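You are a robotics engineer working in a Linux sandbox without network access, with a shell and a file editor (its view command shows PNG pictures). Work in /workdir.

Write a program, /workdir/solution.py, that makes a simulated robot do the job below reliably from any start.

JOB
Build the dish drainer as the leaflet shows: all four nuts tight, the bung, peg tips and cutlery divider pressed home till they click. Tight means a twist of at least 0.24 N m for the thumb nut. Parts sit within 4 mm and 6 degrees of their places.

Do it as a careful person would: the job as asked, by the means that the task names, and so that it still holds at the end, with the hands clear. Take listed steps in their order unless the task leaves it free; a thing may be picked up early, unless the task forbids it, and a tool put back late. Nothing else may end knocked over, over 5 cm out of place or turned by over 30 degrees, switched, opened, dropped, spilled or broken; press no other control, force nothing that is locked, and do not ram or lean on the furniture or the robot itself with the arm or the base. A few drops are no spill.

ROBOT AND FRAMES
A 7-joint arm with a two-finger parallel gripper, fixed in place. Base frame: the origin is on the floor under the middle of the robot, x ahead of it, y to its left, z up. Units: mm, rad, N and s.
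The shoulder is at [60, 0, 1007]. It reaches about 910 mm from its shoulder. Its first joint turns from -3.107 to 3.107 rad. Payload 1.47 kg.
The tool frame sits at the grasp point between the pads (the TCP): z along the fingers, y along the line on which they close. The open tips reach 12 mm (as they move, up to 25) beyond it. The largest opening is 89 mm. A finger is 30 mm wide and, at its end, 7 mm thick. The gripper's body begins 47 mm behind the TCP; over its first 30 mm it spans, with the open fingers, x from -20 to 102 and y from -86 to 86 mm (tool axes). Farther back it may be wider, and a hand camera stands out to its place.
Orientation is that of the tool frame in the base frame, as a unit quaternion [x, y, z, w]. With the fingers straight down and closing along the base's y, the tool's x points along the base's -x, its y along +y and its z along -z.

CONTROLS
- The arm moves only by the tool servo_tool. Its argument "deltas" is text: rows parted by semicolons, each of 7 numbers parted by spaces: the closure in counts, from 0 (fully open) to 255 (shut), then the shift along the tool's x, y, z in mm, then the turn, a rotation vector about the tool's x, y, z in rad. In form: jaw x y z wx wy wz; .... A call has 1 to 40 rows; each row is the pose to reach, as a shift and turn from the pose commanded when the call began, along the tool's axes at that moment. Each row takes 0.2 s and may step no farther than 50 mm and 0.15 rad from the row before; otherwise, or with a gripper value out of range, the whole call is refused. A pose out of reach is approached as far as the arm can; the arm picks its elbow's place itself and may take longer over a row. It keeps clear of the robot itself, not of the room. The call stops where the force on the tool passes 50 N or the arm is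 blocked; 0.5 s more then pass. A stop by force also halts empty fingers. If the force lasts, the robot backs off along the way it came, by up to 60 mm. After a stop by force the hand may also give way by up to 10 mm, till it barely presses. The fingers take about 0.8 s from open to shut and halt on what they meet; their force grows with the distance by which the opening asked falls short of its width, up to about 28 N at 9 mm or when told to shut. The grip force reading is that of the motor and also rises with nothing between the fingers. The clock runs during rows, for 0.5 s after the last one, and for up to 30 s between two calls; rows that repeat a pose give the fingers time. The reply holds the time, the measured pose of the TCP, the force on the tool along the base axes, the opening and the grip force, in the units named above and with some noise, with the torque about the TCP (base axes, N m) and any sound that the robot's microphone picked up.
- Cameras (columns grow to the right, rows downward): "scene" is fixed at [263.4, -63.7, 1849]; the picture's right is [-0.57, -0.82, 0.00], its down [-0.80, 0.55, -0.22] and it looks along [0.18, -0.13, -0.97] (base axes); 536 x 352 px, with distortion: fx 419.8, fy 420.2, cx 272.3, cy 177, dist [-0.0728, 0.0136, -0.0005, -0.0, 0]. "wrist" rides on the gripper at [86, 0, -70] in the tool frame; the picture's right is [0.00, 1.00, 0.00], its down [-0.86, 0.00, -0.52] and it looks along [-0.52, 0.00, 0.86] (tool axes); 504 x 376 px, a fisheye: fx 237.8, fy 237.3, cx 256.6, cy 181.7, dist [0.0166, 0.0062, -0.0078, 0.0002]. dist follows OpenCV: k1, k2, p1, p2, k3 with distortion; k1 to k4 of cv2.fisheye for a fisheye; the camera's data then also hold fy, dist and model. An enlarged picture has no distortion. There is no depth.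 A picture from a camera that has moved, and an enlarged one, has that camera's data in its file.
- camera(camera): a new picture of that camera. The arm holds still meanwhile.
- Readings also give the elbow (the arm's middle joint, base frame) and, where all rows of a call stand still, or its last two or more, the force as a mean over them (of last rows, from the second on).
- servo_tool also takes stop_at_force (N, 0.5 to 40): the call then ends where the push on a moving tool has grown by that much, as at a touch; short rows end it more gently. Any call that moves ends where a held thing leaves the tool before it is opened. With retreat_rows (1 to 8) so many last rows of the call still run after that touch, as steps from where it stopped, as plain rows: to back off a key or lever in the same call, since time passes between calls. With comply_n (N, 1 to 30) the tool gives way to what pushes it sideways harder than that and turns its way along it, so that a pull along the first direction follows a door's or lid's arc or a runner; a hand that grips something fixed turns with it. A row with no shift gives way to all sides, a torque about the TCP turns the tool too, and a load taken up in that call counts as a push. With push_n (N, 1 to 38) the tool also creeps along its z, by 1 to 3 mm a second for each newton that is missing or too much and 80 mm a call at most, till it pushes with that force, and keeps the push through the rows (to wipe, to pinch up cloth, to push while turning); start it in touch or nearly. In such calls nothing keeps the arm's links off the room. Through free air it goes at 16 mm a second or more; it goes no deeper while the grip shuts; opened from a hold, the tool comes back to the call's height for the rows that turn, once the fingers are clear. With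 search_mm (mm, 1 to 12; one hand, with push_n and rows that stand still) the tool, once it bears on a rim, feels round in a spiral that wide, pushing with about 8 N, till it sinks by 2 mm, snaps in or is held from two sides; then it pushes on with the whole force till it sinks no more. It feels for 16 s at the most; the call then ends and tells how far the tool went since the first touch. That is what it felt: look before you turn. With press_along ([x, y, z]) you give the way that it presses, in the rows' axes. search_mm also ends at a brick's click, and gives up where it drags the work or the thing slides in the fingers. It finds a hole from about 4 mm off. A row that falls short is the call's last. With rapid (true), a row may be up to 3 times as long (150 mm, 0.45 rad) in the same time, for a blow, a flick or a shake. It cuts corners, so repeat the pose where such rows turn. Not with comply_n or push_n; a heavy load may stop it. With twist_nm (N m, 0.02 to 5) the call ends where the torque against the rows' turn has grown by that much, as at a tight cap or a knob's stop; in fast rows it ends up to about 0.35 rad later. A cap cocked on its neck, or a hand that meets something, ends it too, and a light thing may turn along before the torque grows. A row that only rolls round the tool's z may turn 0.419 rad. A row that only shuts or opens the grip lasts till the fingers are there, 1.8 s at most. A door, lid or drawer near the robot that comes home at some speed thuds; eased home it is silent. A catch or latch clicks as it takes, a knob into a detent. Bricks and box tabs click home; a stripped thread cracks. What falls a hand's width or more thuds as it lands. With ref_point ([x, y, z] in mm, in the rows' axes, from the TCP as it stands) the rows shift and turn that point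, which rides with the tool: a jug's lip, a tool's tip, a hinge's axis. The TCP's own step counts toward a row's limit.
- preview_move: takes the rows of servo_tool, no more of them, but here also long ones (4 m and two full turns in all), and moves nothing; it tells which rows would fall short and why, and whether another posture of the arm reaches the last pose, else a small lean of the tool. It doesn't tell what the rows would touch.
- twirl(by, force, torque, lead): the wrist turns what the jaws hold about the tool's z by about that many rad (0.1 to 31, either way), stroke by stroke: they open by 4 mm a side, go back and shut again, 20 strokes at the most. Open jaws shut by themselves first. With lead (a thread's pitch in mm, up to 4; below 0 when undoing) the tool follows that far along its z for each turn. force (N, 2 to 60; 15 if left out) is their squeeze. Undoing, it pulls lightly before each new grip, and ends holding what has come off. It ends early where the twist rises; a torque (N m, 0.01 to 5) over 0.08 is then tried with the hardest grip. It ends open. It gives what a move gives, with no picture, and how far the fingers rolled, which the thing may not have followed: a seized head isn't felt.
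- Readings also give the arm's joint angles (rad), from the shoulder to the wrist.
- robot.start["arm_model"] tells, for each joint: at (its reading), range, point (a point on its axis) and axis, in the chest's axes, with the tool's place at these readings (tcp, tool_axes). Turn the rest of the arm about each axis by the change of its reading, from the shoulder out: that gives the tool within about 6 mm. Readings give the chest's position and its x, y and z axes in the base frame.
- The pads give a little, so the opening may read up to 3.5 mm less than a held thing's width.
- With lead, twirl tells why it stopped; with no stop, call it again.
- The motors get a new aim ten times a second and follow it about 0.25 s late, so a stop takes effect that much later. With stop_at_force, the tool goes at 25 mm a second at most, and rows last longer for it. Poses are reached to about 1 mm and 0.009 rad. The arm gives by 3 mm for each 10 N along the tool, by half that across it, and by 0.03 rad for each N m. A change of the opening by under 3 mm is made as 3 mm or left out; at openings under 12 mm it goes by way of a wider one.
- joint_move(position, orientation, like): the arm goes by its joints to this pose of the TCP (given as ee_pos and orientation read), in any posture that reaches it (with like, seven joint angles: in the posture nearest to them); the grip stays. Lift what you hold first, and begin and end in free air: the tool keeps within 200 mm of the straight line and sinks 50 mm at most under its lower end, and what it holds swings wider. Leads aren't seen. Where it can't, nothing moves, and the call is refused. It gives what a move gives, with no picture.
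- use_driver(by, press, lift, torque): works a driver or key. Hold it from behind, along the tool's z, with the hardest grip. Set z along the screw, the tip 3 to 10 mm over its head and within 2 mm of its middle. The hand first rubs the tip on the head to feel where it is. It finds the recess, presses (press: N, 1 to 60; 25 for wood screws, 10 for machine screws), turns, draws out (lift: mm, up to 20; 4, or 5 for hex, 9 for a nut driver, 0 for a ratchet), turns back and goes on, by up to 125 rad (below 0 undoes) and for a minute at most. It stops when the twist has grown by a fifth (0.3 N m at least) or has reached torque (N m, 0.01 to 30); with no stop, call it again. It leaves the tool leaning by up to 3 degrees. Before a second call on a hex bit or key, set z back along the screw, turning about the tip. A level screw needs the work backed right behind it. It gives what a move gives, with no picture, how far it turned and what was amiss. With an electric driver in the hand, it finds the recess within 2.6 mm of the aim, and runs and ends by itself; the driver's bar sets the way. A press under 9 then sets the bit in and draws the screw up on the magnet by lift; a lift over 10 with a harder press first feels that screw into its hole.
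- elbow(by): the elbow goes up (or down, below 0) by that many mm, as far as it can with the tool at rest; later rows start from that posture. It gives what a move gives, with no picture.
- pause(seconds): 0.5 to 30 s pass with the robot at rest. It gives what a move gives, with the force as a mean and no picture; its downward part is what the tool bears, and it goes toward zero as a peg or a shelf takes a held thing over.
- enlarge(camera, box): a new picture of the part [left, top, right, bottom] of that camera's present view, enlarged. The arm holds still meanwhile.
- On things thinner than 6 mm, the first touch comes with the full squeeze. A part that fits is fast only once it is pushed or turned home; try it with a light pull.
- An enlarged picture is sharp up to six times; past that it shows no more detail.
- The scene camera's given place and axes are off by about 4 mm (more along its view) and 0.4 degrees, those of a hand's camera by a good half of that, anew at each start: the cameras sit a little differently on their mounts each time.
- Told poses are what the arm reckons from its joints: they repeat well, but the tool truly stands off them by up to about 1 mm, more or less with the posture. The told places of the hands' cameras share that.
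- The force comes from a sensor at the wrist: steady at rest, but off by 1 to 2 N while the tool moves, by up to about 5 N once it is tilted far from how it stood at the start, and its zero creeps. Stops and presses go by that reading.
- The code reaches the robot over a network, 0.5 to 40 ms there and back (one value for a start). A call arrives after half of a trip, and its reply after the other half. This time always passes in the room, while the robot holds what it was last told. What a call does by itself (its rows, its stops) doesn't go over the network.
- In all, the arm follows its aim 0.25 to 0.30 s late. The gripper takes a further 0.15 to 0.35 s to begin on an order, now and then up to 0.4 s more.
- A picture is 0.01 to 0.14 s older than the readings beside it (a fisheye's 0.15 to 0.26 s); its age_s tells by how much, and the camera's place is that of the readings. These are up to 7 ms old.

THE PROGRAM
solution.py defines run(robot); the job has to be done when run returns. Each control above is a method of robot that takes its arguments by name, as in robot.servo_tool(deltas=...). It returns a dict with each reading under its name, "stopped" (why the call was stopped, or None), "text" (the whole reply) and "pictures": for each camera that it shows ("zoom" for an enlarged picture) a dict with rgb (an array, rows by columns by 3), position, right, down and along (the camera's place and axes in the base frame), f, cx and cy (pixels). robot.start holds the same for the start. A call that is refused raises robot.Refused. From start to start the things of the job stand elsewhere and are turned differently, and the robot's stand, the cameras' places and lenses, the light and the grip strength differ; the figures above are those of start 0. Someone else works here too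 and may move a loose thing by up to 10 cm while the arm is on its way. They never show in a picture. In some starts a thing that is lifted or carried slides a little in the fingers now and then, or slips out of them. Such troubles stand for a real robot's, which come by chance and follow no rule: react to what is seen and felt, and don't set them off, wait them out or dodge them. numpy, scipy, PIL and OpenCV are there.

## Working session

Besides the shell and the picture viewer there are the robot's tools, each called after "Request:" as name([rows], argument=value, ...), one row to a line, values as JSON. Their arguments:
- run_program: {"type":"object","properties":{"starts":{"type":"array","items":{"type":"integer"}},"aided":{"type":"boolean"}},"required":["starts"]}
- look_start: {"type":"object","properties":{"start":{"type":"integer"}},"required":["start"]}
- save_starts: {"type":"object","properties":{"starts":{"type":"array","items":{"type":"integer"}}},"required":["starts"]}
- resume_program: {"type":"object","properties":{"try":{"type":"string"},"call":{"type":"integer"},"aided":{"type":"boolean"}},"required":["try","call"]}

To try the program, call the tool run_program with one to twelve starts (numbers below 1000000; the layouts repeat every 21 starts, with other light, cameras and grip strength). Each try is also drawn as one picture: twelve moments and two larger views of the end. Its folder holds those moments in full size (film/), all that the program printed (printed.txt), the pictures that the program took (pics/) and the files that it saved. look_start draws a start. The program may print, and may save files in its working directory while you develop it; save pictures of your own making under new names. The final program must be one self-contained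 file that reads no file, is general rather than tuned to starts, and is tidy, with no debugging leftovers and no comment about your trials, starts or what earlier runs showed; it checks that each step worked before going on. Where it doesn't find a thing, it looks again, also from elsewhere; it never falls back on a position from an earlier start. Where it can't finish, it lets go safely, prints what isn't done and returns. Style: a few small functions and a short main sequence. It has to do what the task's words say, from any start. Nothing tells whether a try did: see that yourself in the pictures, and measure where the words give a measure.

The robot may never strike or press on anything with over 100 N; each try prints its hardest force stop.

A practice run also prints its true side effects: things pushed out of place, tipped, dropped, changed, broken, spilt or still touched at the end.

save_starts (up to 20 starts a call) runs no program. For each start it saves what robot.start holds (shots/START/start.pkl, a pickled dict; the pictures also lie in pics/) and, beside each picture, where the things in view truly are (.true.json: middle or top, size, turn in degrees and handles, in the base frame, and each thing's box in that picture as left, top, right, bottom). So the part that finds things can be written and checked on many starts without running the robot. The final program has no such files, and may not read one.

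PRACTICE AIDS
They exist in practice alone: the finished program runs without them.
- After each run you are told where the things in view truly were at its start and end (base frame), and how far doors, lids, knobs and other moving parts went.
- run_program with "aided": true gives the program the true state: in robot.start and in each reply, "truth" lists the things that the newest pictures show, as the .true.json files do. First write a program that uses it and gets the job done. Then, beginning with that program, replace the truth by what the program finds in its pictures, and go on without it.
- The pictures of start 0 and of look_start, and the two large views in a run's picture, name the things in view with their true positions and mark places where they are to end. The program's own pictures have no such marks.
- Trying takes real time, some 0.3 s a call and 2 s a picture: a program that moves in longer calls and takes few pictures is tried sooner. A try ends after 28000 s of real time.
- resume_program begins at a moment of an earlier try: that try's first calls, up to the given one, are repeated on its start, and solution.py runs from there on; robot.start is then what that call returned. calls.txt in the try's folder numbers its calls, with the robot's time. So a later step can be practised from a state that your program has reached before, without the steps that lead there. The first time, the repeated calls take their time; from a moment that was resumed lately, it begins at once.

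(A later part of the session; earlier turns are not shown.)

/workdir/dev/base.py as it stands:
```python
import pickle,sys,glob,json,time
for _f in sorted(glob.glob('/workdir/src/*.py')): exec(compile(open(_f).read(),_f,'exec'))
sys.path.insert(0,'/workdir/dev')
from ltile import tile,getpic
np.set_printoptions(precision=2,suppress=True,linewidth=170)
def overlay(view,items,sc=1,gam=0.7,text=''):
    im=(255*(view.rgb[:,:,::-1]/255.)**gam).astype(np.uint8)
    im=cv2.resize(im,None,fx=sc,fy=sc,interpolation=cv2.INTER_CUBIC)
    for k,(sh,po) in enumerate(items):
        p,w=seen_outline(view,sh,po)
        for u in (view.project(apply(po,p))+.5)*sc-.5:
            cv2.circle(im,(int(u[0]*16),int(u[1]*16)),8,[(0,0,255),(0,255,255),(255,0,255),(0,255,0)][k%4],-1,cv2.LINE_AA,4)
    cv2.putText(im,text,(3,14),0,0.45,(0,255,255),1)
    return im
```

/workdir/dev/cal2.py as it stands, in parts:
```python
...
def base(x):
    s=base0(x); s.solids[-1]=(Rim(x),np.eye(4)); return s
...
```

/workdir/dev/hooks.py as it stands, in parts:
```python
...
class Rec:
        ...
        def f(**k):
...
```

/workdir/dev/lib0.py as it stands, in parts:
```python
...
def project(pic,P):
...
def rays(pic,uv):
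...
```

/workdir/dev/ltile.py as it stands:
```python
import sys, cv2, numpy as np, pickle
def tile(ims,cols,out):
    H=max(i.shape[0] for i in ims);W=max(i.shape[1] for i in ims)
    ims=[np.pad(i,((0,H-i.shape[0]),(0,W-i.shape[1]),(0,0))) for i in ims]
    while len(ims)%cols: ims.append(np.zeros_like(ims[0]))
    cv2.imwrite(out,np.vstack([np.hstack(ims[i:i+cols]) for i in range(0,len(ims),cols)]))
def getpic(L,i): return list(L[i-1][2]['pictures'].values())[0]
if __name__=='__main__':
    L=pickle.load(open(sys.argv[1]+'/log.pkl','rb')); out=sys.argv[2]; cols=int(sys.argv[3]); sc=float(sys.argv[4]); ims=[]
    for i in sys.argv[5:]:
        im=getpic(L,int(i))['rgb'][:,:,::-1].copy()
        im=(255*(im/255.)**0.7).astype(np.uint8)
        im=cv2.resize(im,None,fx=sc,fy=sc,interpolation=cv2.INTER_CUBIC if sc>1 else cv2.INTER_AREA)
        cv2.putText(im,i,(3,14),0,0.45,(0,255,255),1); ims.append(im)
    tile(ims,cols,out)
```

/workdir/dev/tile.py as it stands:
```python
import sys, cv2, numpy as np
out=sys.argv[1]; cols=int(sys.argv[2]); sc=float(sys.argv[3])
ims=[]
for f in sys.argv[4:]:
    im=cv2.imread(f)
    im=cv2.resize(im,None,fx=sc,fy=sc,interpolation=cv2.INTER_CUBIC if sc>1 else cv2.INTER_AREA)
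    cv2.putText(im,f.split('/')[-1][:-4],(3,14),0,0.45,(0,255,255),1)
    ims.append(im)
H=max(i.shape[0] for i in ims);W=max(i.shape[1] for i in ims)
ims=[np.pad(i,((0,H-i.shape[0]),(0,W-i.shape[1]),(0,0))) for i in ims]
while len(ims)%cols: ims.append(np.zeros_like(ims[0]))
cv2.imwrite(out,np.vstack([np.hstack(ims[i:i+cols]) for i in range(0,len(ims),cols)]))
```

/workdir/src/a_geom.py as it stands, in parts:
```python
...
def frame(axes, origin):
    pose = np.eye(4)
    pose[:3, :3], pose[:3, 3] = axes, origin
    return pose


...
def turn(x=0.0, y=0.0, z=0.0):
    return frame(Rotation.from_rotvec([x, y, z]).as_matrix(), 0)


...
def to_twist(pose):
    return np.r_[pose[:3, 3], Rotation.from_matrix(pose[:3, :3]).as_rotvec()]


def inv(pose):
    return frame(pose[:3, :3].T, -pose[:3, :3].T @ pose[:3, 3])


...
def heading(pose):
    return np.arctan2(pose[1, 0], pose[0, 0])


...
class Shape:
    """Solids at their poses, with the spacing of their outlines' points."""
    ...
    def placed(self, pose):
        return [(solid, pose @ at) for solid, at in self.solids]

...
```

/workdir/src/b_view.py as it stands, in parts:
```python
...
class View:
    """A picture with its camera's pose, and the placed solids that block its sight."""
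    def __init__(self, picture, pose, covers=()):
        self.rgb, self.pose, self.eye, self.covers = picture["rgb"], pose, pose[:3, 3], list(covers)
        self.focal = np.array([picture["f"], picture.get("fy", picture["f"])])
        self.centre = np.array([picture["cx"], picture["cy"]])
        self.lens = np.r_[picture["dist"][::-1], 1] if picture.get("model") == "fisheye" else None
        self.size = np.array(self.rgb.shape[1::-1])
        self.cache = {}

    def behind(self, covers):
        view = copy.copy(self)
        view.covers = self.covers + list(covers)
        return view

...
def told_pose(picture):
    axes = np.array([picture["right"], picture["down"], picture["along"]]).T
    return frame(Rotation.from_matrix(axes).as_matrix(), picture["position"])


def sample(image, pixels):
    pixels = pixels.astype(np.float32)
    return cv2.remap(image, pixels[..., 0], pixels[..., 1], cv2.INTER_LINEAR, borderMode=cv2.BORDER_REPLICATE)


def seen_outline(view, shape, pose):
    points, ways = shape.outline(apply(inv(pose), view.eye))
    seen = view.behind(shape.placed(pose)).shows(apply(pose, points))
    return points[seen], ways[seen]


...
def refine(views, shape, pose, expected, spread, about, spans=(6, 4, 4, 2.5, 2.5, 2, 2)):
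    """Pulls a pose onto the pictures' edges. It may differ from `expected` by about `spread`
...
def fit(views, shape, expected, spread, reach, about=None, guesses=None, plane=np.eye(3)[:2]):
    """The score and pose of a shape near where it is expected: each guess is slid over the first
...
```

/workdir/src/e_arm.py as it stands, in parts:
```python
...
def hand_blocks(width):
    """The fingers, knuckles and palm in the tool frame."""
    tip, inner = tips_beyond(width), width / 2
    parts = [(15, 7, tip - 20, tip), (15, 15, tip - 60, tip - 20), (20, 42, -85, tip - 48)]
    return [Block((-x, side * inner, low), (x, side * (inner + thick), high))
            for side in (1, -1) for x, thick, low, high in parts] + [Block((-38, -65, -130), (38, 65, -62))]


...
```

```bash
cd /workdir; grep -v "   pause" runs/011_start1/out.txt | tail -n +16 | tr -s ' ' | cut -c1-260; python3 dev/tile.py dev/t.png 6 0.7 $(ls runs/011_start1/fits/*.jpg | tail -n +5)
```

```text
[28 53] STATE calibrated
[29 56] servo 1 254 -0.0104 0.0042 -2.5 0 -0 0 > 389.6 340.2 840.1 F 0.0 0.1 0.0 w 0.0 j3/7 -0.246 2.443
[30 60] servo 18 166 267 -77.7 37.8 -0.003 0.0044 -1.96 > 431.8 65.5 801.1 F -0.2 0.1 0.0 w 30.8 j3/7 -0.435 -0.091
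[32 61] fit sight BUNG [5] 0.82 at [432.28 61.75 740.7 ] d [-0.41 -3.93 -0. ] [-0. -0. -0.] 0.1s
[33 62] servo 1 166 -1.14 3.71 4.82 0.0007 -0.0005 -0.0004 > 432.0 61.8 796.6 F -0.1 0.2 0.1 w 30.8 j3/7 -0.438 -0.11
[34 63] servo 5 166 -0 0 21 -0 0 -0 {'stop_at_force': 8} > 432.0 61.6 775.4 F 0.1 0.2 0.3 w 30.8 j3/7 -0.421 -0.159
[36 64] fit sight BUNG [6] 0.62 at [432.36 61.7 740.7 ] d [ 0.08 -0.06 0. ] [-0. -0. 0.] 0.1s
[37 66] servo 1 254 0 0 0 0 0 0 > 432.1 61.7 775.6 F 0.0 0.3 0.3 w 13.7 j3/7 -0.421 -0.157
[38 67] servo 3 254 0.0155 0.0202 -30 0 0 0 > 431.8 61.6 805.3 F 0.1 0.3 -0.1 w 13.7 j3/7 -0.435 -0.091
[40 68] fit sight_held BUNG [7] 0.71 at [432.94 61.01 771.65] d [ 0.68 -0.71 1.15] [ 0.72 -0.13 0. ] 0.1s
[41 69] servo 2 254 0.0572 0.0745 -65.1 0 0 -0 > 431.8 60.9 870.7 F 0.0 0.3 -0.1 w 13.7 j3/7 -0.48 -0.002
[42 72] servo 9 254 35.3 -210 63.1 -0.013 -0.0016 -0.404 > 412.3 273.4 807.9 F 0.1 0.2 -0.1 w 14.4 j3/7 -0.194 -0.031
[44 73] fit sight_held BUNG [8] 0.72 at [413.66 273.68 774.93] d [0.2 1. 0.78] [ 2.18 0.7 -0.01] 0.1s
[46 73] fit sight_base BASE [9, 10] 0.61 at [429.08 306.11 740.82] d [ 0.89 -1.24 0.12] [ 0. -0. -0.29] 0.2s
[47 74] servo 1 254 -0.922 0.463 10.8 -0.0422 0.0007 0.0035 > 411.5 273.1 796.7 F 0.0 0.2 0.2 w 14.4 j3/7 -0.204 0.035
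[47 74] hover part in seat frame [0.1 0.94 8.96] [ 0.19 -0.15 -0.12]
[47 74] STATE bung hover
[48 76] servo 8 254 0.0213 -0.644 12 0 -0 -0 {'stop_at_force': 4} > 411.7 271.9 790.8 F 0.0 0.2 0.6 w 14.4 j3/7 -0.201 0.03 stopped in row 6: the force on the tool changed by as much as was asked; the commanded pose now lies on the row's line, as far along as 
[48 76] touch part in seat frame [-0.18 -0.24 3.06] [ 0.19 -0.14 -0.01]
[49 79] servo 13 254 0.316 -1.19 18 -0.0025 -0.0032 -0.0003 {'stop_at_force': 39} > 411.8 272.7 789.0 F 0.0 0.0 0.7 w 14.4 j3/7 -0.197 0.04 heard: snap stopped in row 13: the force on the tool changed by as much as was asked; the commanded pose now lies on the
[49 79] pressed part in seat frame [0.28 0.39 1.27] [ 0.06 -0.25 -0.11]
[51 80] fit sight_held BUNG [11] 0.69 at [413.52 271.45 756.58] d [-0.47 -0.44 0.5 ] [-0.35 0.44 -0.03] 0.1s
[51 80] pressed part in seat frame [-0.59 0.05 1.76] [-0.48 0.66 -0.05]
[52 81] servo 1 189 0 0 0 0 0 0 > 412.0 273.0 789.4 F 0.3 0.5 1.0 w 23.2 j3/7 -0.197 0.04
[53 83] servo 4 189 0.0044 2.44 -44.9 0 0 0 > 412.6 272.5 834.0 F 0.2 0.4 0.2 w 23.2 j3/7 -0.201 0.052
[55 84] fit drop BUNG [13] 0.87 at [413.46 271.89 756.84] d [-0.62 0.25 2.02] [ 0.26 -0.04 0. ] 0.1s
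[55 84] STATE bung done
[56 85] servo 1 189 -0.012 0.367 -6.75 -0 -0 0 > 412.0 273.1 840.6 F 0.0 0.3 0.3 w 23.2 j3/7 -0.199 0.058
[57 87] servo 9 146 78.2 -247 33.5 0.0543 0.0032 -0.0542 > 323.3 514.5 792.8 F 0.2 0.2 0.2 w 37.9 j3/7 -0.026 0.367
[59 88] fit sight RAIL [14] 0.93 at [325.08 507.64 740.7 ] d [ 1.48 -6.69 -0. ] [-0. 0. -0.36] 0.1s
[60 89] servo 1 146 -3.1 6.07 4.71 -0.0001 0.0019 0.0068 > 325.2 507.2 788.6 F -0.1 0.3 0.0 w 37.9 j3/7 -0.028 0.365
[61 91] servo 4 146 0 0 19.5 0 0 0 {'stop_at_force': 8} > 325.5 507.4 768.2 F 0.2 0.3 0.2 w 37.9 j3/7 -0.024 0.365
[63 92] fit sight RAIL [15] 0.89 at [325. 507.42 740.7 ] d [-0.08 -0.21 0. ] [0. 0. 0.03] 0.1s
[64 93] servo 1 254 0 0 0 0 0 0 > 325.6 507.4 768.4 F 0.2 0.4 0.1 w 24.0 j3/7 -0.024 0.365
[65 95] servo 4 254 -0.0569 -0.0018 -30 0 0 0 > 324.8 506.9 798.5 F 0.0 0.4 -0.8 w 24.0 j3/7 -0.023 0.368
[67 96] fit sight_held RAIL [16] 0.91 at [325.82 506.84 771.99] d [1.36 0.22 1.39] [0.92 0.01 0.1 ] 0.0s
[68 97] servo 2 254 -0.232 -0.0074 -71.9 -0 0 0 > 324.8 507.2 871.0 F 0.1 0.3 -0.7 w 24.0 j3/7 -0.017 0.374
[69 100] servo 15 254 -38.5 220 47.7 -0.0047 -0.0149 1.62 > 438.9 314.7 823.1 F 0.2 0.2 -0.7 w 24.0 j3/7 -0.379 1.473
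[71 102] fit sight_held RAIL [17] 0.86 at [438.46 313.66 796.64] d [-0.14 0.11 0.13] [ 0.05 0.17 -0.01] 0.0s
[73 102] fit sight_base BASE [18, 19] 0.69 at [427.72 306.46 741.01] d [-1.35 0.35 0.19] [ 0. -0. 0.08] 0.2s
[74 103] servo 1 254 -0.968 0.648 9.87 -0.0013 0.003 0 > 437.2 314.6 813.0 F 0.2 0.3 -0.6 w 24.0 j3/7 -0.374 1.478
[74 103] hover part in seat frame [ 0.19 -0.72 32.84] [-0.02 -0.27 0.21]
[74 103] STATE rail hover
[76 106] servo 25 254 0.115 -0.597 36 -0 -0 0 {'stop_at_force': 8} > 438.0 315.3 802.7 F -0.6 0.4 1.3 w 24.0 j3/7 -0.367 1.473 stopped in row 11: the force on the tool changed by as much as was asked; the commanded pose now lies on the row's line, as far along
[76 106] touch part in seat frame [ 0.3 0.36 22.54] [ 0.02 -0.63 0.26]
[78 106] fit sight_held RAIL [21] 0.87 at [436.74 312.89 775.8 ] d [ 0.17 -0.35 0.06] [ 0.05 -3.29 0.06] 0.1s
[78 106] touch part in seat frame [ 0.49 -0.93 21.79] [ 0.24 -3.47 0.16]
[80 108] servo 1 163 0 0 0 0 0 0 > 436.9 315.7 802.2 F 0.0 0.3 0.0 w 32.4 j3/7 -0.363 1.47
[81 109] servo 4 163 0.246 0.691 -45 0 0 0 > 437.2 315.4 847.6 F 0.1 0.3 0.1 w 32.4 j3/7 -0.384 1.51
[83 110] fit drop RAIL [24] 0.85 at [437.07 313.66 754.55] d [-0.11 -0.18 0.54] [1.91 0.49 0.01] 0.0s
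[83 110] STATE rail done
[84 114] servo 15 146 -305 -25 52.2 0.0146 0.0084 -1.54 > 269.0 570.7 795.2 F 0.1 0.2 0.4 w 37.6 j3/7 0.009 0.583
[86 115] fit sight RAIL [25] 0.44 at [263.18 580.53 740.7 ] d [-5.23 10.63 0. ] [ 0. -0. 0.07] 0.1s
[87 116] servo 1 146 1.87 -11.5 5.38 -0.0023 0.0011 -0.0029 > 263.7 581.4 789.8 F 0.2 0.3 0.3 w 37.6 j3/7 0.007 0.599
[88 118] servo 4 146 0 -0 19.5 -0 -0 0 {'stop_at_force': 8} > 263.8 581.2 770.3 F 0.1 0.2 0.1 w 37.6 j3/7 0.01 0.599
[90 118] fit sight RAIL [26] 0.40 at [263.73 580.27 740.7 ] d [ 0.55 -0.25 -0. ] [ 0. -0. -0.08] 0.1s
[91 120] servo 1 254 0 0 0 0 0 0 > 263.8 581.2 770.5 F 0.0 0.2 0.1 w 24.0 j3/7 0.009 0.599
[92 121] servo 3 254 0.0455 -0.0229 -30 0 0 0 > 263.4 581.1 800.6 F 0.0 0.5 -0.8 w 24.0 j3/7 0.014 0.599
[94 122] fit sight_held RAIL [27] 0.31 at [265.25 581.46 771.55] d [2.13 0.7 0.85] [ 0.57 -0.81 0.11] 0.1s
[95 123] servo 2 254 0.082 -0.0605 -40.8 0 -0 0 > 263.5 580.6 841.5 F 0.1 0.2 -0.8 w 24.0 j3/7 0.017 0.6
[96 127] servo 14 254 -110 319 13.2 0.0065 -0.0008 -1.6 > 365.4 258.9 827.1 F 0.1 0.2 -0.8 w 24.0 j3/7 0.093 -1.534
[98 128] fit sight_held RAIL [28] 0.36 at [364.67 261.15 797.81] d [-1.03 2.71 0.51] [ 0.67 -0.55 0.09] 0.0s
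[100 128] fit sight_base BASE [29, 30] 0.72 at [427.61 307.88 741.19] d [-0.11 1.42 0.18] [ 0. -0. 0.1] 0.2s
[101 129] servo 1 254 -1.59 -0.255 10.4 -0.0122 -0.0095 -0.0015 > 365.4 257.5 816.4 F 0.1 0.2 -0.7 w 24.0 j3/7 0.093 -1.525
[101 129] hover part in seat frame [ 0.71 1.03 32.91] [ 0.26 -0.26 -0.35]
[101 129] STATE rail hover
[103 134] servo 25 254 0.167 -0.326 36 -0 0 0 {'stop_at_force': 8} > 366.0 257.6 793.0 F 0.1 -0.1 1.3 w 24.0 j3/7 0.094 -1.529 stopped in row 20: the force on the tool changed by as much as was asked; the commanded pose now lies on the row's line, as far along
[103 134] touch part in seat frame [0.48 0.41 9.52] [ 0.06 -0.36 0.16]
[105 134] fit sight_held RAIL [32] 0.11 at [365.27 260.28 764.14] d [-0.52 0.17 0.43] [-0.17 1.3 1.87] 0.0s
[105 134] touch part in seat frame [0.51 0.12 9.52] [ 0.06 -0.36 0.16]
[107 136] servo 1 163 0 0 0 0 0 0 > 366.2 257.8 793.0 F 0.1 0.4 0.2 w 31.6 j3/7 0.094 -1.529
[108 138] servo 4 163 0.076 0.363 -45 0 0 0 > 365.9 257.5 838.2 F 0.2 0.4 0.0 w 31.6 j3/7 0.101 -1.545
[110 139] fit drop RAIL [35] 0.27 at [366.33 259.89 758.8 ] d [0.12 0.11 4.61] [ 1.52 -1.24 -0.52] 0.0s
[110 139] STATE rail done
[110 139] end
```

View /workdir/dev/t.png

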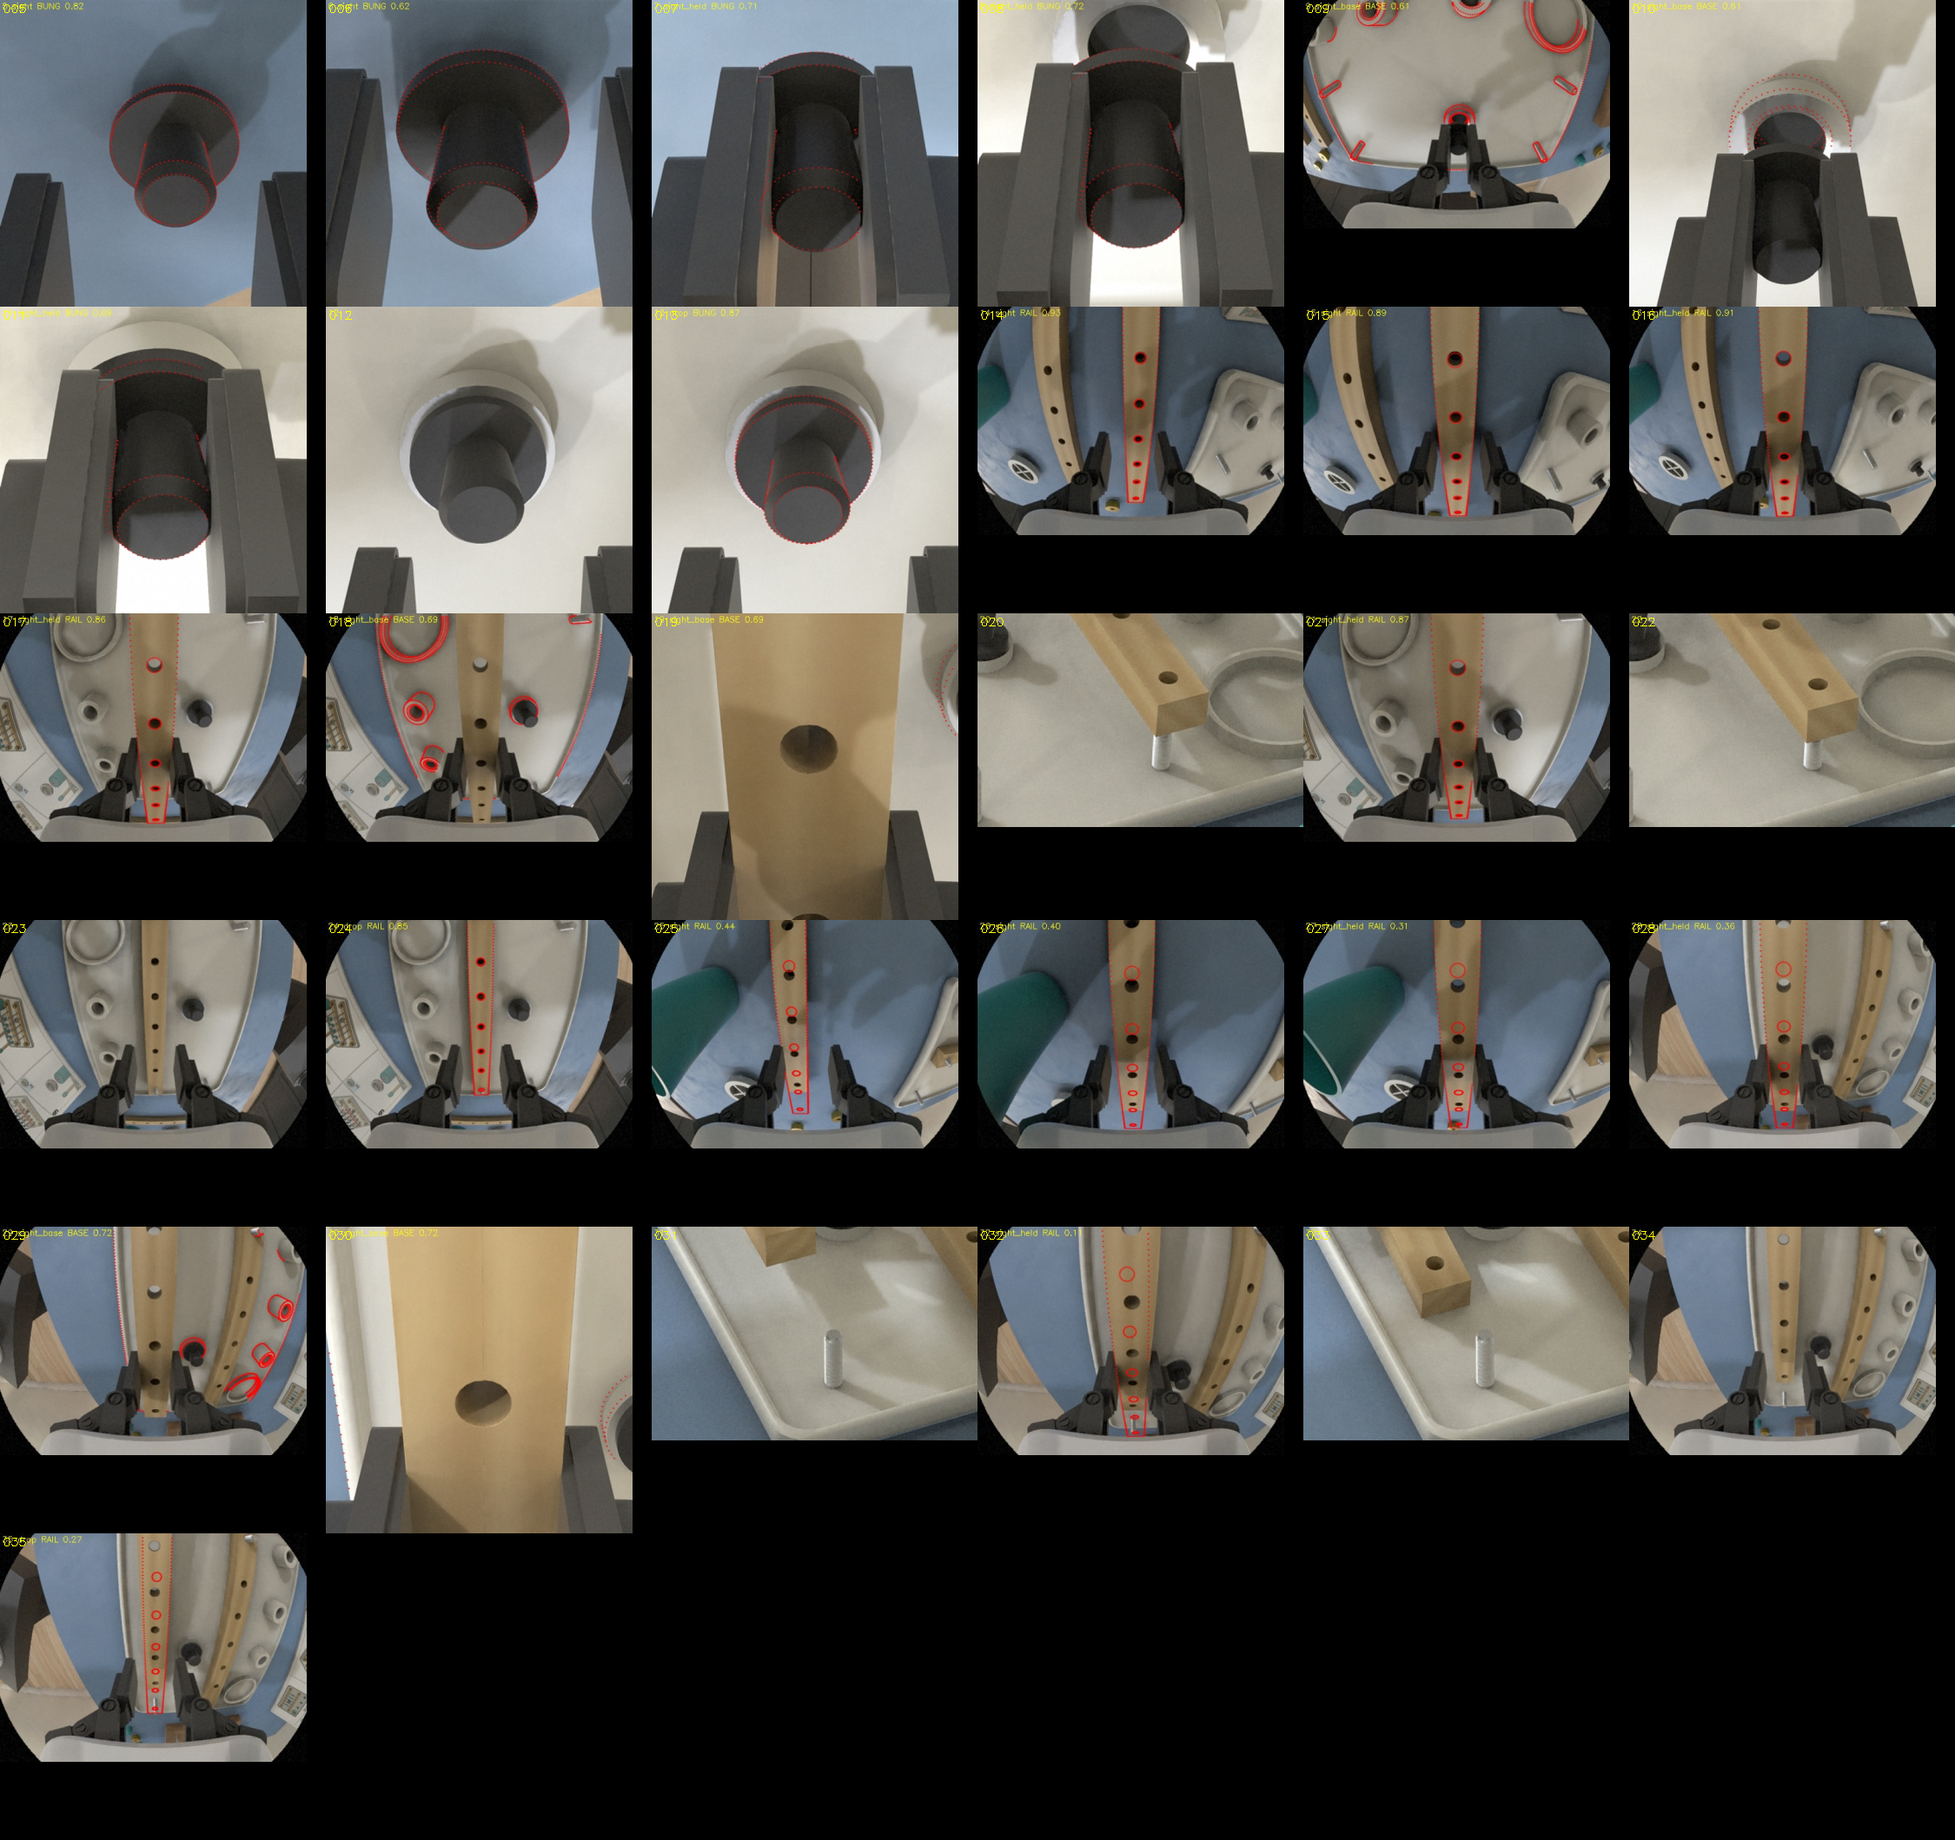

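```bash
cd /workdir && grep "^\[4[89] 7" runs/011_start1/out.txt | grep servo | cut -c150-700; grep -n "" runs/011_start1/calls.txt | sed -n '46,50p' | cut -c1-200
```

```text
force on the tool changed by as much as was asked; the commanded pose now lies on the row's line, as far along as the tool got
 snap stopped in row 13: the force on the tool changed by as much as was asked; the commanded pose now lies on the row's line, as far along as the tool got
46:46 72.8 s enlarge
47:47 73.8 s servo_tool
48:48 75.6 s servo_tool
49:49 79.0 s servo_tool
50:50 80.1 s pause
```

```bash
cd /workdir && python3 dev/tile.py dev/t.png 3 1.3 runs/011_start1/fits/{007,008,009,010,011,013}.jpg
```

```text
(no output)
```

View /workdir/dev/t.png

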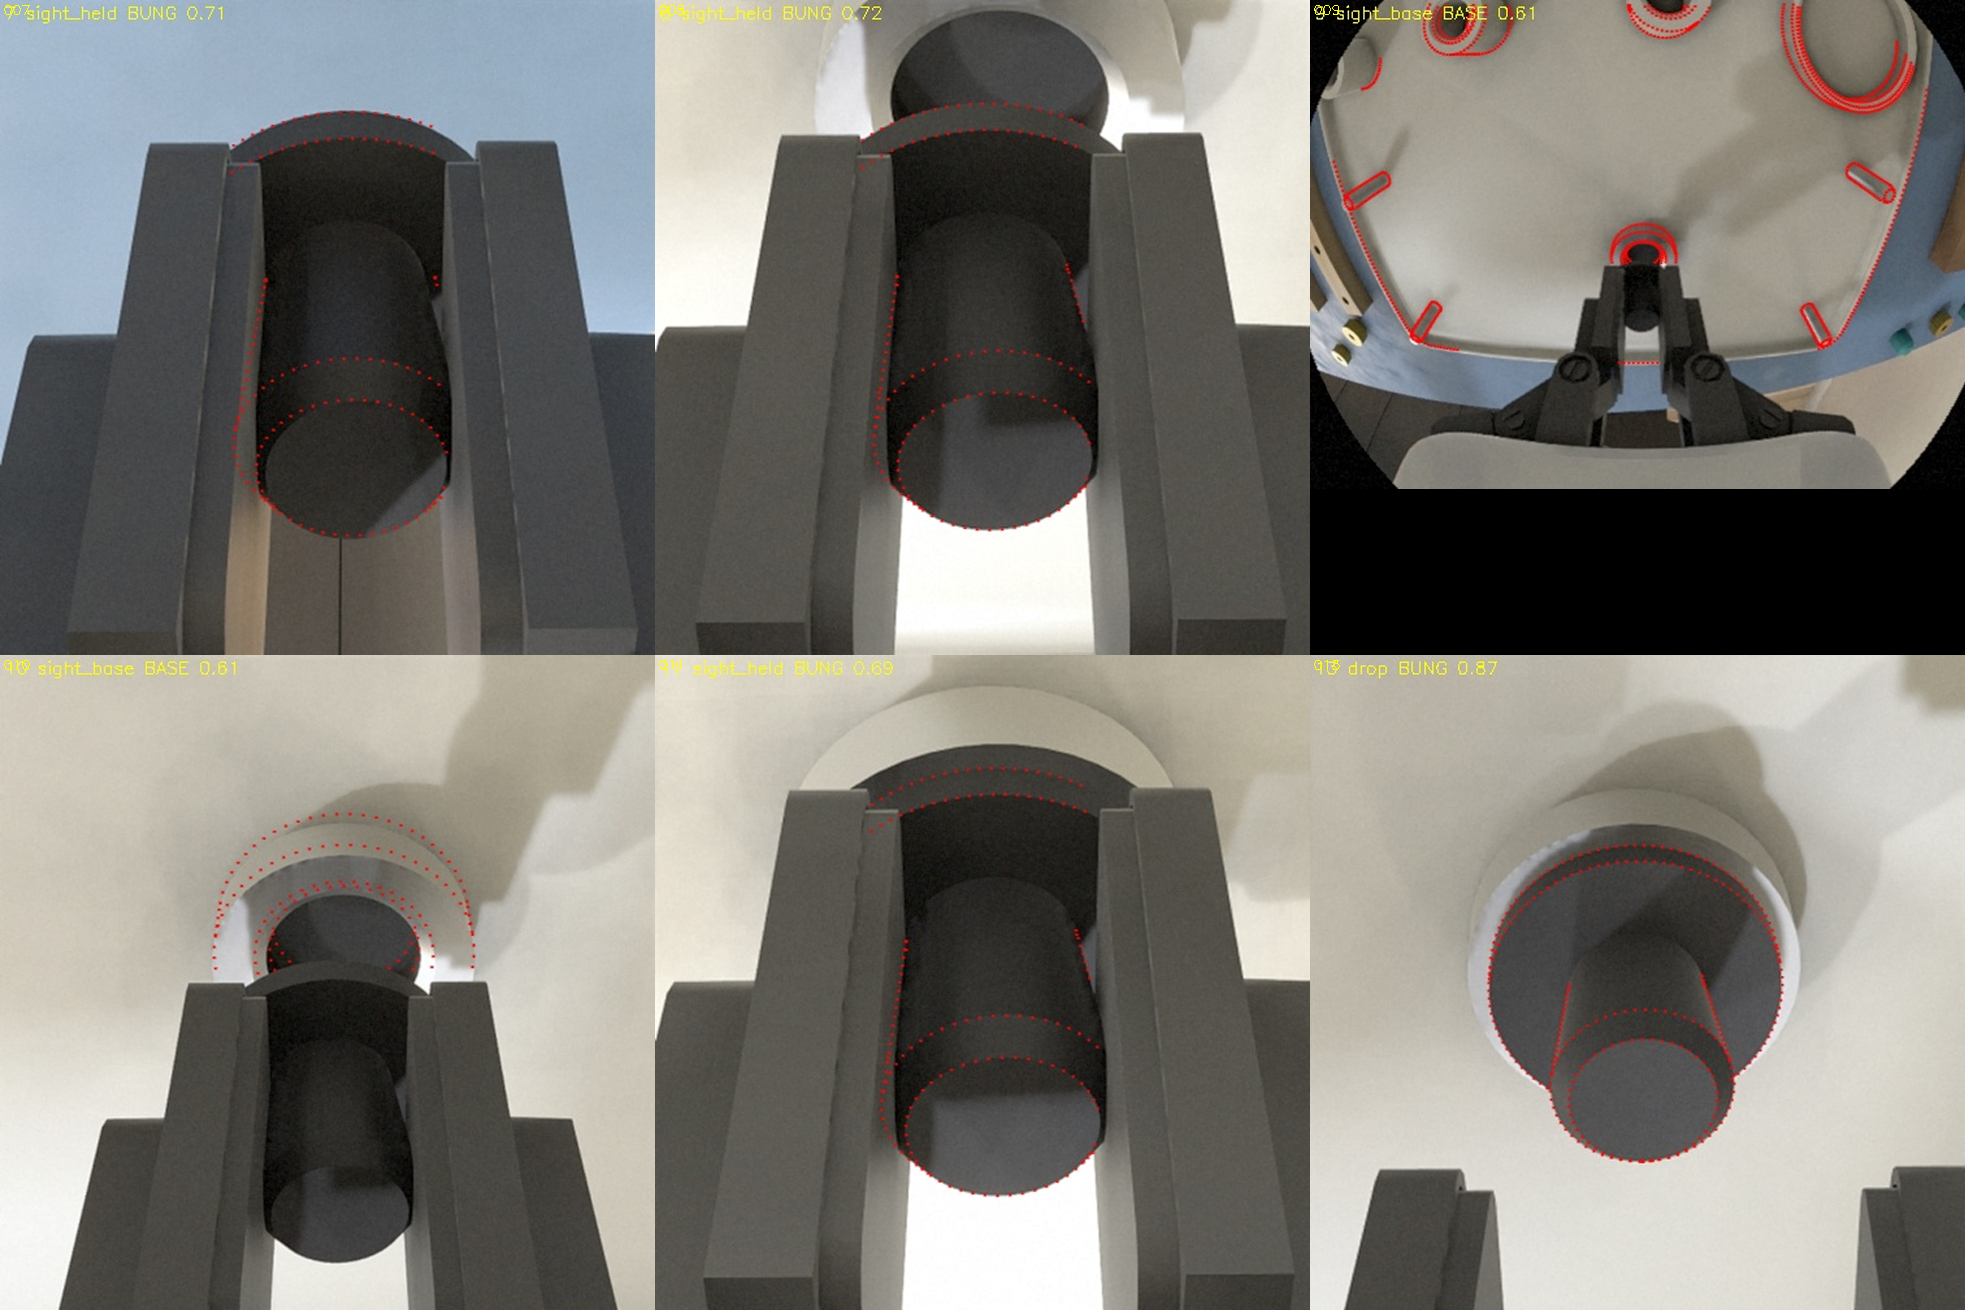

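```bash
cd /workdir && ls runs/011_start1; cat > dev/t2.py <<'EOF'
exec(open('dev/base.py').read())
from lib0 import rays
for run in ['runs/008_start11','runs/005_start7']:
  L=pickle.load(open(run+'/log.pkl','rb')); last=None; n=0
  for name,k,r in L:
    if name=='camera' and k['camera']=='wrist': last=r['pictures']['wrist']
    elif name=='enlarge' and last is not None and k['camera']=='wrist':
        z=r['pictures']['zoom']; f=View(last,told_pose(last))
        g=np.mgrid[:z['rgb'].shape[0],:z['rgb'].shape[1]][::-1].transpose(1,2,0).astype(float)
        px=f.project(f.eye+rays(z,g)); wa=sample(last['rgb'].astype(np.float32),px); kk=z['f']/last['f']
        A=cv2.GaussianBlur(wa.mean(2),(0,0),1); B=cv2.GaussianBlur(z['rgb'].astype(np.float32).mean(2),(0,0),kk*.8)
        try: cc,w=cv2.findTransformECC(A,B,np.eye(2,3,dtype=np.float32),cv2.MOTION_TRANSLATION)
        except Exception: continue
        n+=1
        if n<16: print(px[252,252].round(0),round(kk,1),'cc %.3f'%cc,'zoom content shifted by (fisheye px)',w[:,2]/kk,z['cx'],z['cy'])
    elif name!='enlarge': last=None
EOF
python3 dev/t2.py
```

```text
calls.txt
film
film.png
fits
out.txt
pics
printed.txt
solution.py
state_101.pkl
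state_110.pkl
state_28.pkl
state_47.pkl
state_55.pkl
state_74.pkl
state_83.pkl
[315. 233.] 4.0 cc 0.996 zoom content shifted by (fisheye px) [0.45 0.48] 11.1 37.7
[216. 228.] 4.1 cc 0.989 zoom content shifted by (fisheye px) [0.65 0.37] 422.4 55.2
[205. 120.] 4.0 cc 0.972 zoom content shifted by (fisheye px) [0.68 0.45] 466.0 506.8
[303. 229.] 4.1 cc 0.988 zoom content shifted by (fisheye px) [0.41 0.52] 55.3 50.5
[157. 229.] 3.6 cc 0.994 zoom content shifted by (fisheye px) [0.55 0.51] 635.9 70.4
[336. 229.] 3.8 cc 0.989 zoom content shifted by (fisheye px) [0.47 0.35] -66.9 60.2
[239. 196.] 4.3 cc 0.983 zoom content shifted by (fisheye px) [0.8  0.58] 330.0 188.9
[388. 267.] 2.9 cc 0.993 zoom content shifted by (fisheye px) [0.54 0.42] -188.4 -35.6
[242. 125.] 4.2 cc 0.986 zoom content shifted by (fisheye px) [0.52 0.44] 315.9 493.7
[255. 154.] 4.3 cc 0.984 zoom content shifted by (fisheye px) [0.4  0.48] 259.6 372.0
[318. 274.] 3.6 cc 0.991 zoom content shifted by (fisheye px) [0.33 0.43] 14.2 -105.5
[195. 274.] 3.6 cc 0.991 zoom content shifted by (fisheye px) [0.52 0.51] 490.1 -105.5
[276. 222.] 4.2 cc 0.972 zoom content shifted by (fisheye px) [0.42 0.3 ] 169.5 77.7
[283. 108.] 4.0 cc 0.979 zoom content shifted by (fisheye px) [0.41 0.63] 143.9 554.3
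[179. 252.] 3.7 cc 0.993 zoom content shifted by (fisheye px) [0.66 0.19] 558.4 -29.4
[256. 273.] 2.5 cc 0.994 zoom content shifted by (fisheye px) [0.54 0.59] 253.9 11.5
[257. 182.] 0.5 cc 0.548 zoom content shifted by (fisheye px) [-0.31 -0.33] 251.8 251.8
[233. 161.] 5.8 cc 0.983 zoom content shifted by (fisheye px) [1.28 0.87] 389.3 374.5
[425. 120.] 3.3 cc 0.988 zoom content shifted by (fisheye px) [1.43 0.82] -420.4 500.5
[ 88. 120.] 3.2 cc 0.991 zoom content shifted by (fisheye px) [2.18 1.36] 924.2 500.1
[394. 221.] 4.1 cc 0.991 zoom content shifted by (fisheye px) [1.35 0.69] -383.2 70.2
[119. 221.] 4.1 cc 0.994 zoom content shifted by (fisheye px) [1.56 0.6 ] 887.4 70.4
[375. 266.] 4.1 cc 0.987 zoom content shifted by (fisheye px) [0.91 0.74] -303.5 -144.0
[309. 269.] 5.2 cc 0.980 zoom content shifted by (fisheye px) [0.78 0.75] -39.4 -232.9
[235. 270.] 5.4 cc 0.952 zoom content shifted by (fisheye px) [1.53 0.7 ] 377.6 -250.8
[154. 256.] 4.5 cc 0.989 zoom content shifted by (fisheye px) [1.07 0.74] 762.4 -117.1
```

```bash
cd /workdir && python3 - <<'EOF'
s=open('src/b_view.py').read()
s=s.replace('''        self.centre = np.array([picture["cx"], picture["cy"]])
        self.lens = np.r_[picture["dist"][::-1], 1] if picture.get("model") == "fisheye" else None
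''','''        self.lens = np.r_[picture["dist"][::-1], 1] if picture.get("model") == "fisheye" else None
        self.centre = np.array([picture["cx"], picture["cy"]]) - (0 if self.lens is None else 0.5)
''')
open('src/b_view.py','w').write(s)
EOF
cat >> dev/base.py <<'EOF'
def loadfit(path,dc=0):
    vs,name,expected,pose,last=pickle.load(open(path,'rb')); tool=frame(Rotation.from_quat(last['orientation']).as_matrix(),last['ee_pos']); out=[]
    for d in vs:
        v=View(dict(rgb=d['rgb'],f=1,cx=0,cy=0),d['pose'],[(b,tool) for b in hand_blocks(last['grip_width'])]); v.focal,v.centre,v.lens=d['focal'],d['centre']+(dc if d['lens'] is not None else 0),d['lens']; out.append(v)
    return out,globals().get(name),expected,pose,tool
def residuals(v,shape,pose,span=3):
    o=[]
    for k,so in enumerate(shape.solids):
        sub=Shape([so],shape.step); p,w=seen_outline(v.behind(shape.placed(pose)),sub,pose)
        if len(p)<10: continue
        q=refine([v.behind(shape.placed(pose))],sub,pose,pose,np.array([3,3,0,0,0,0]),pose) ; o.append((k,len(p),(inv(pose)@q)[:2,3].round(1).tolist()))
    return o
EOF
cat > dev/t3.py <<'EOF'
exec(open('dev/base.py').read())
for n in (1,2,3,4,9,18,29):
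    vs,k,e,p,tool=loadfit('runs/011_start1/fits/%03d.pkl'%n,-.5)
    sc,q=fit(vs[:1],k.shape,p,(20,20,10,.02,.02,.1),3); print(n,'%.2f'%sc,q[:3,3],np.degrees(to_twist(turn(z=-heading(q))@q)[3:5]),np.degrees(heading(q)).round(2))
    print('   ',residuals(vs[0],k.shape,q))
    sc,q=fit(vs[:1],k.shape,p,(3,3,0,0,0,.02),3); print('   planar %.2f'%sc,q[:3,3],np.degrees(heading(q)).round(2))
vs,k,e,p,tool=loadfit('runs/011_start1/fits/001.pkl',-.5)
ims=[]
for n in (1,4):
    vs,k,e,p,tool=loadfit('runs/011_start1/fits/%03d.pkl'%n,-.5); sc,q=fit(vs[:1],k.shape,p,(20,20,10,.02,.02,.1),3)
    ims.append(overlay(vs[0],[(k.shape,q)],4)[:1100])
tile(ims,1,'dev/t.png')
EOF
python3 dev/t3.py
```

```text
1 0.73 [424.25 306.44 742.66] [-0.04 -0.08] -51.94
    [(0, 225, [-0.1, -0.1]), (1, 303, [0.2, -0.3]), (2, 194, [-0.1, 0.1]), (3, 61, [0.1, 0.2]), (4, 60, [0.1, 0.5]), (6, 60, [0.1, 0.6]), (7, 174, [-0.1, 0.0]), (8, 178, [-0.1, -0.0]), (9, 175, [0.2, -0.1])]
   planar 0.73 [424.3  306.5  742.48] -51.97
2 0.73 [427.96 309.7  740.48] [ 0.45 -0.24] -51.94
    [(0, 225, [0.3, 0.1]), (1, 531, [-0.2, -0.2]), (2, 194, [0.2, -1.0]), (3, 14, [0.1, -0.1]), (4, 60, [0.8, 0.1]), (5, 60, [-2.2, -2.6]), (8, 106, [-0.2, 0.4]), (9, 183, [0.2, 0.3])]
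   planar 0.73 [428.14 309.62 740.3 ] -51.93
3 0.78 [430.9  307.11 741.43] [1.34 0.15] -51.94
    [(0, 226, [0.7, -0.0]), (2, 195, [-0.2, -0.7]), (3, 60, [-1.2, -0.1]), (4, 32, [0.6, 0.2]), (6, 60, [0.9, -1.3]), (7, 174, [-0.0, 0.3]), (8, 182, [0.0, 0.1]), (9, 173, [-0.0, -0.1])]
   planar 0.78 [430.81 307.17 741.38] -51.94
4 0.72 [428.17 304.86 740.71] [ 0.86 -0.48] -52.25
    [(0, 223, [0.3, 0.1]), (1, 531, [0.0, 0.0]), (2, 181, [0.1, -0.5]), (3, 60, [-1.5, -1.6]), (4, 61, [0.8, 0.4]), (5, 60, [-3.1, -1.4]), (7, 76, [-1.8, 0.2]), (8, 128, [-0.7, 0.3]), (9, 180, [0.1, 0.1])]
   planar 0.64 [429.68 305.63 738.82] -51.59
9 0.65 [428.87 306.1  742.05] [0.39 0.03] -51.96
    [(0, 123, [-0.0, 1.3]), (1, 271, [-0.0, -0.0]), (2, 172, [-0.1, -0.2]), (3, 59, [-1.5, -0.4]), (4, 59, [0.4, -0.0]), (5, 59, [-2.5, -2.2]), (6, 59, [1.1, -1.1]), (7, 16, [1.3, 0.7]), (8, 122, [-0.1, 0.0]), (9, 87, [0.1, -0.0])]
   planar 0.61 [429.26 305.51 740.82] -52.11
18 0.60 [427.   305.9  742.35] [0.22 0.24] -52.01
    [(0, 161, [-0.9, 0.0]), (1, 330, [0.0, -0.0]), (2, 194, [0.2, 0.1]), (3, 59, [-4.8, -1.2]), (6, 30, [-0.1, -0.3]), (8, 128, [-0.0, -0.0]), (9, 179, [0.0, 0.0])]
   planar 0.59 [427.45 306.78 741.01] -52.12
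29 0.62 [427.75 308.13 742.39] [-0.09 -0.06] -52.04
    [(0, 139, [0.7, -0.0]), (1, 296, [-0.3, -0.2]), (2, 194, [-0.1, -0.2]), (3, 38, [0.1, 0.4]), (6, 59, [-1.2, 0.7]), (7, 11, [2.8, 1.6]), (8, 169, [0.1, 0.0]), (9, 167, [-0.0, -0.0])]
   planar 0.63 [428.74 308.17 741.19] -51.85
```

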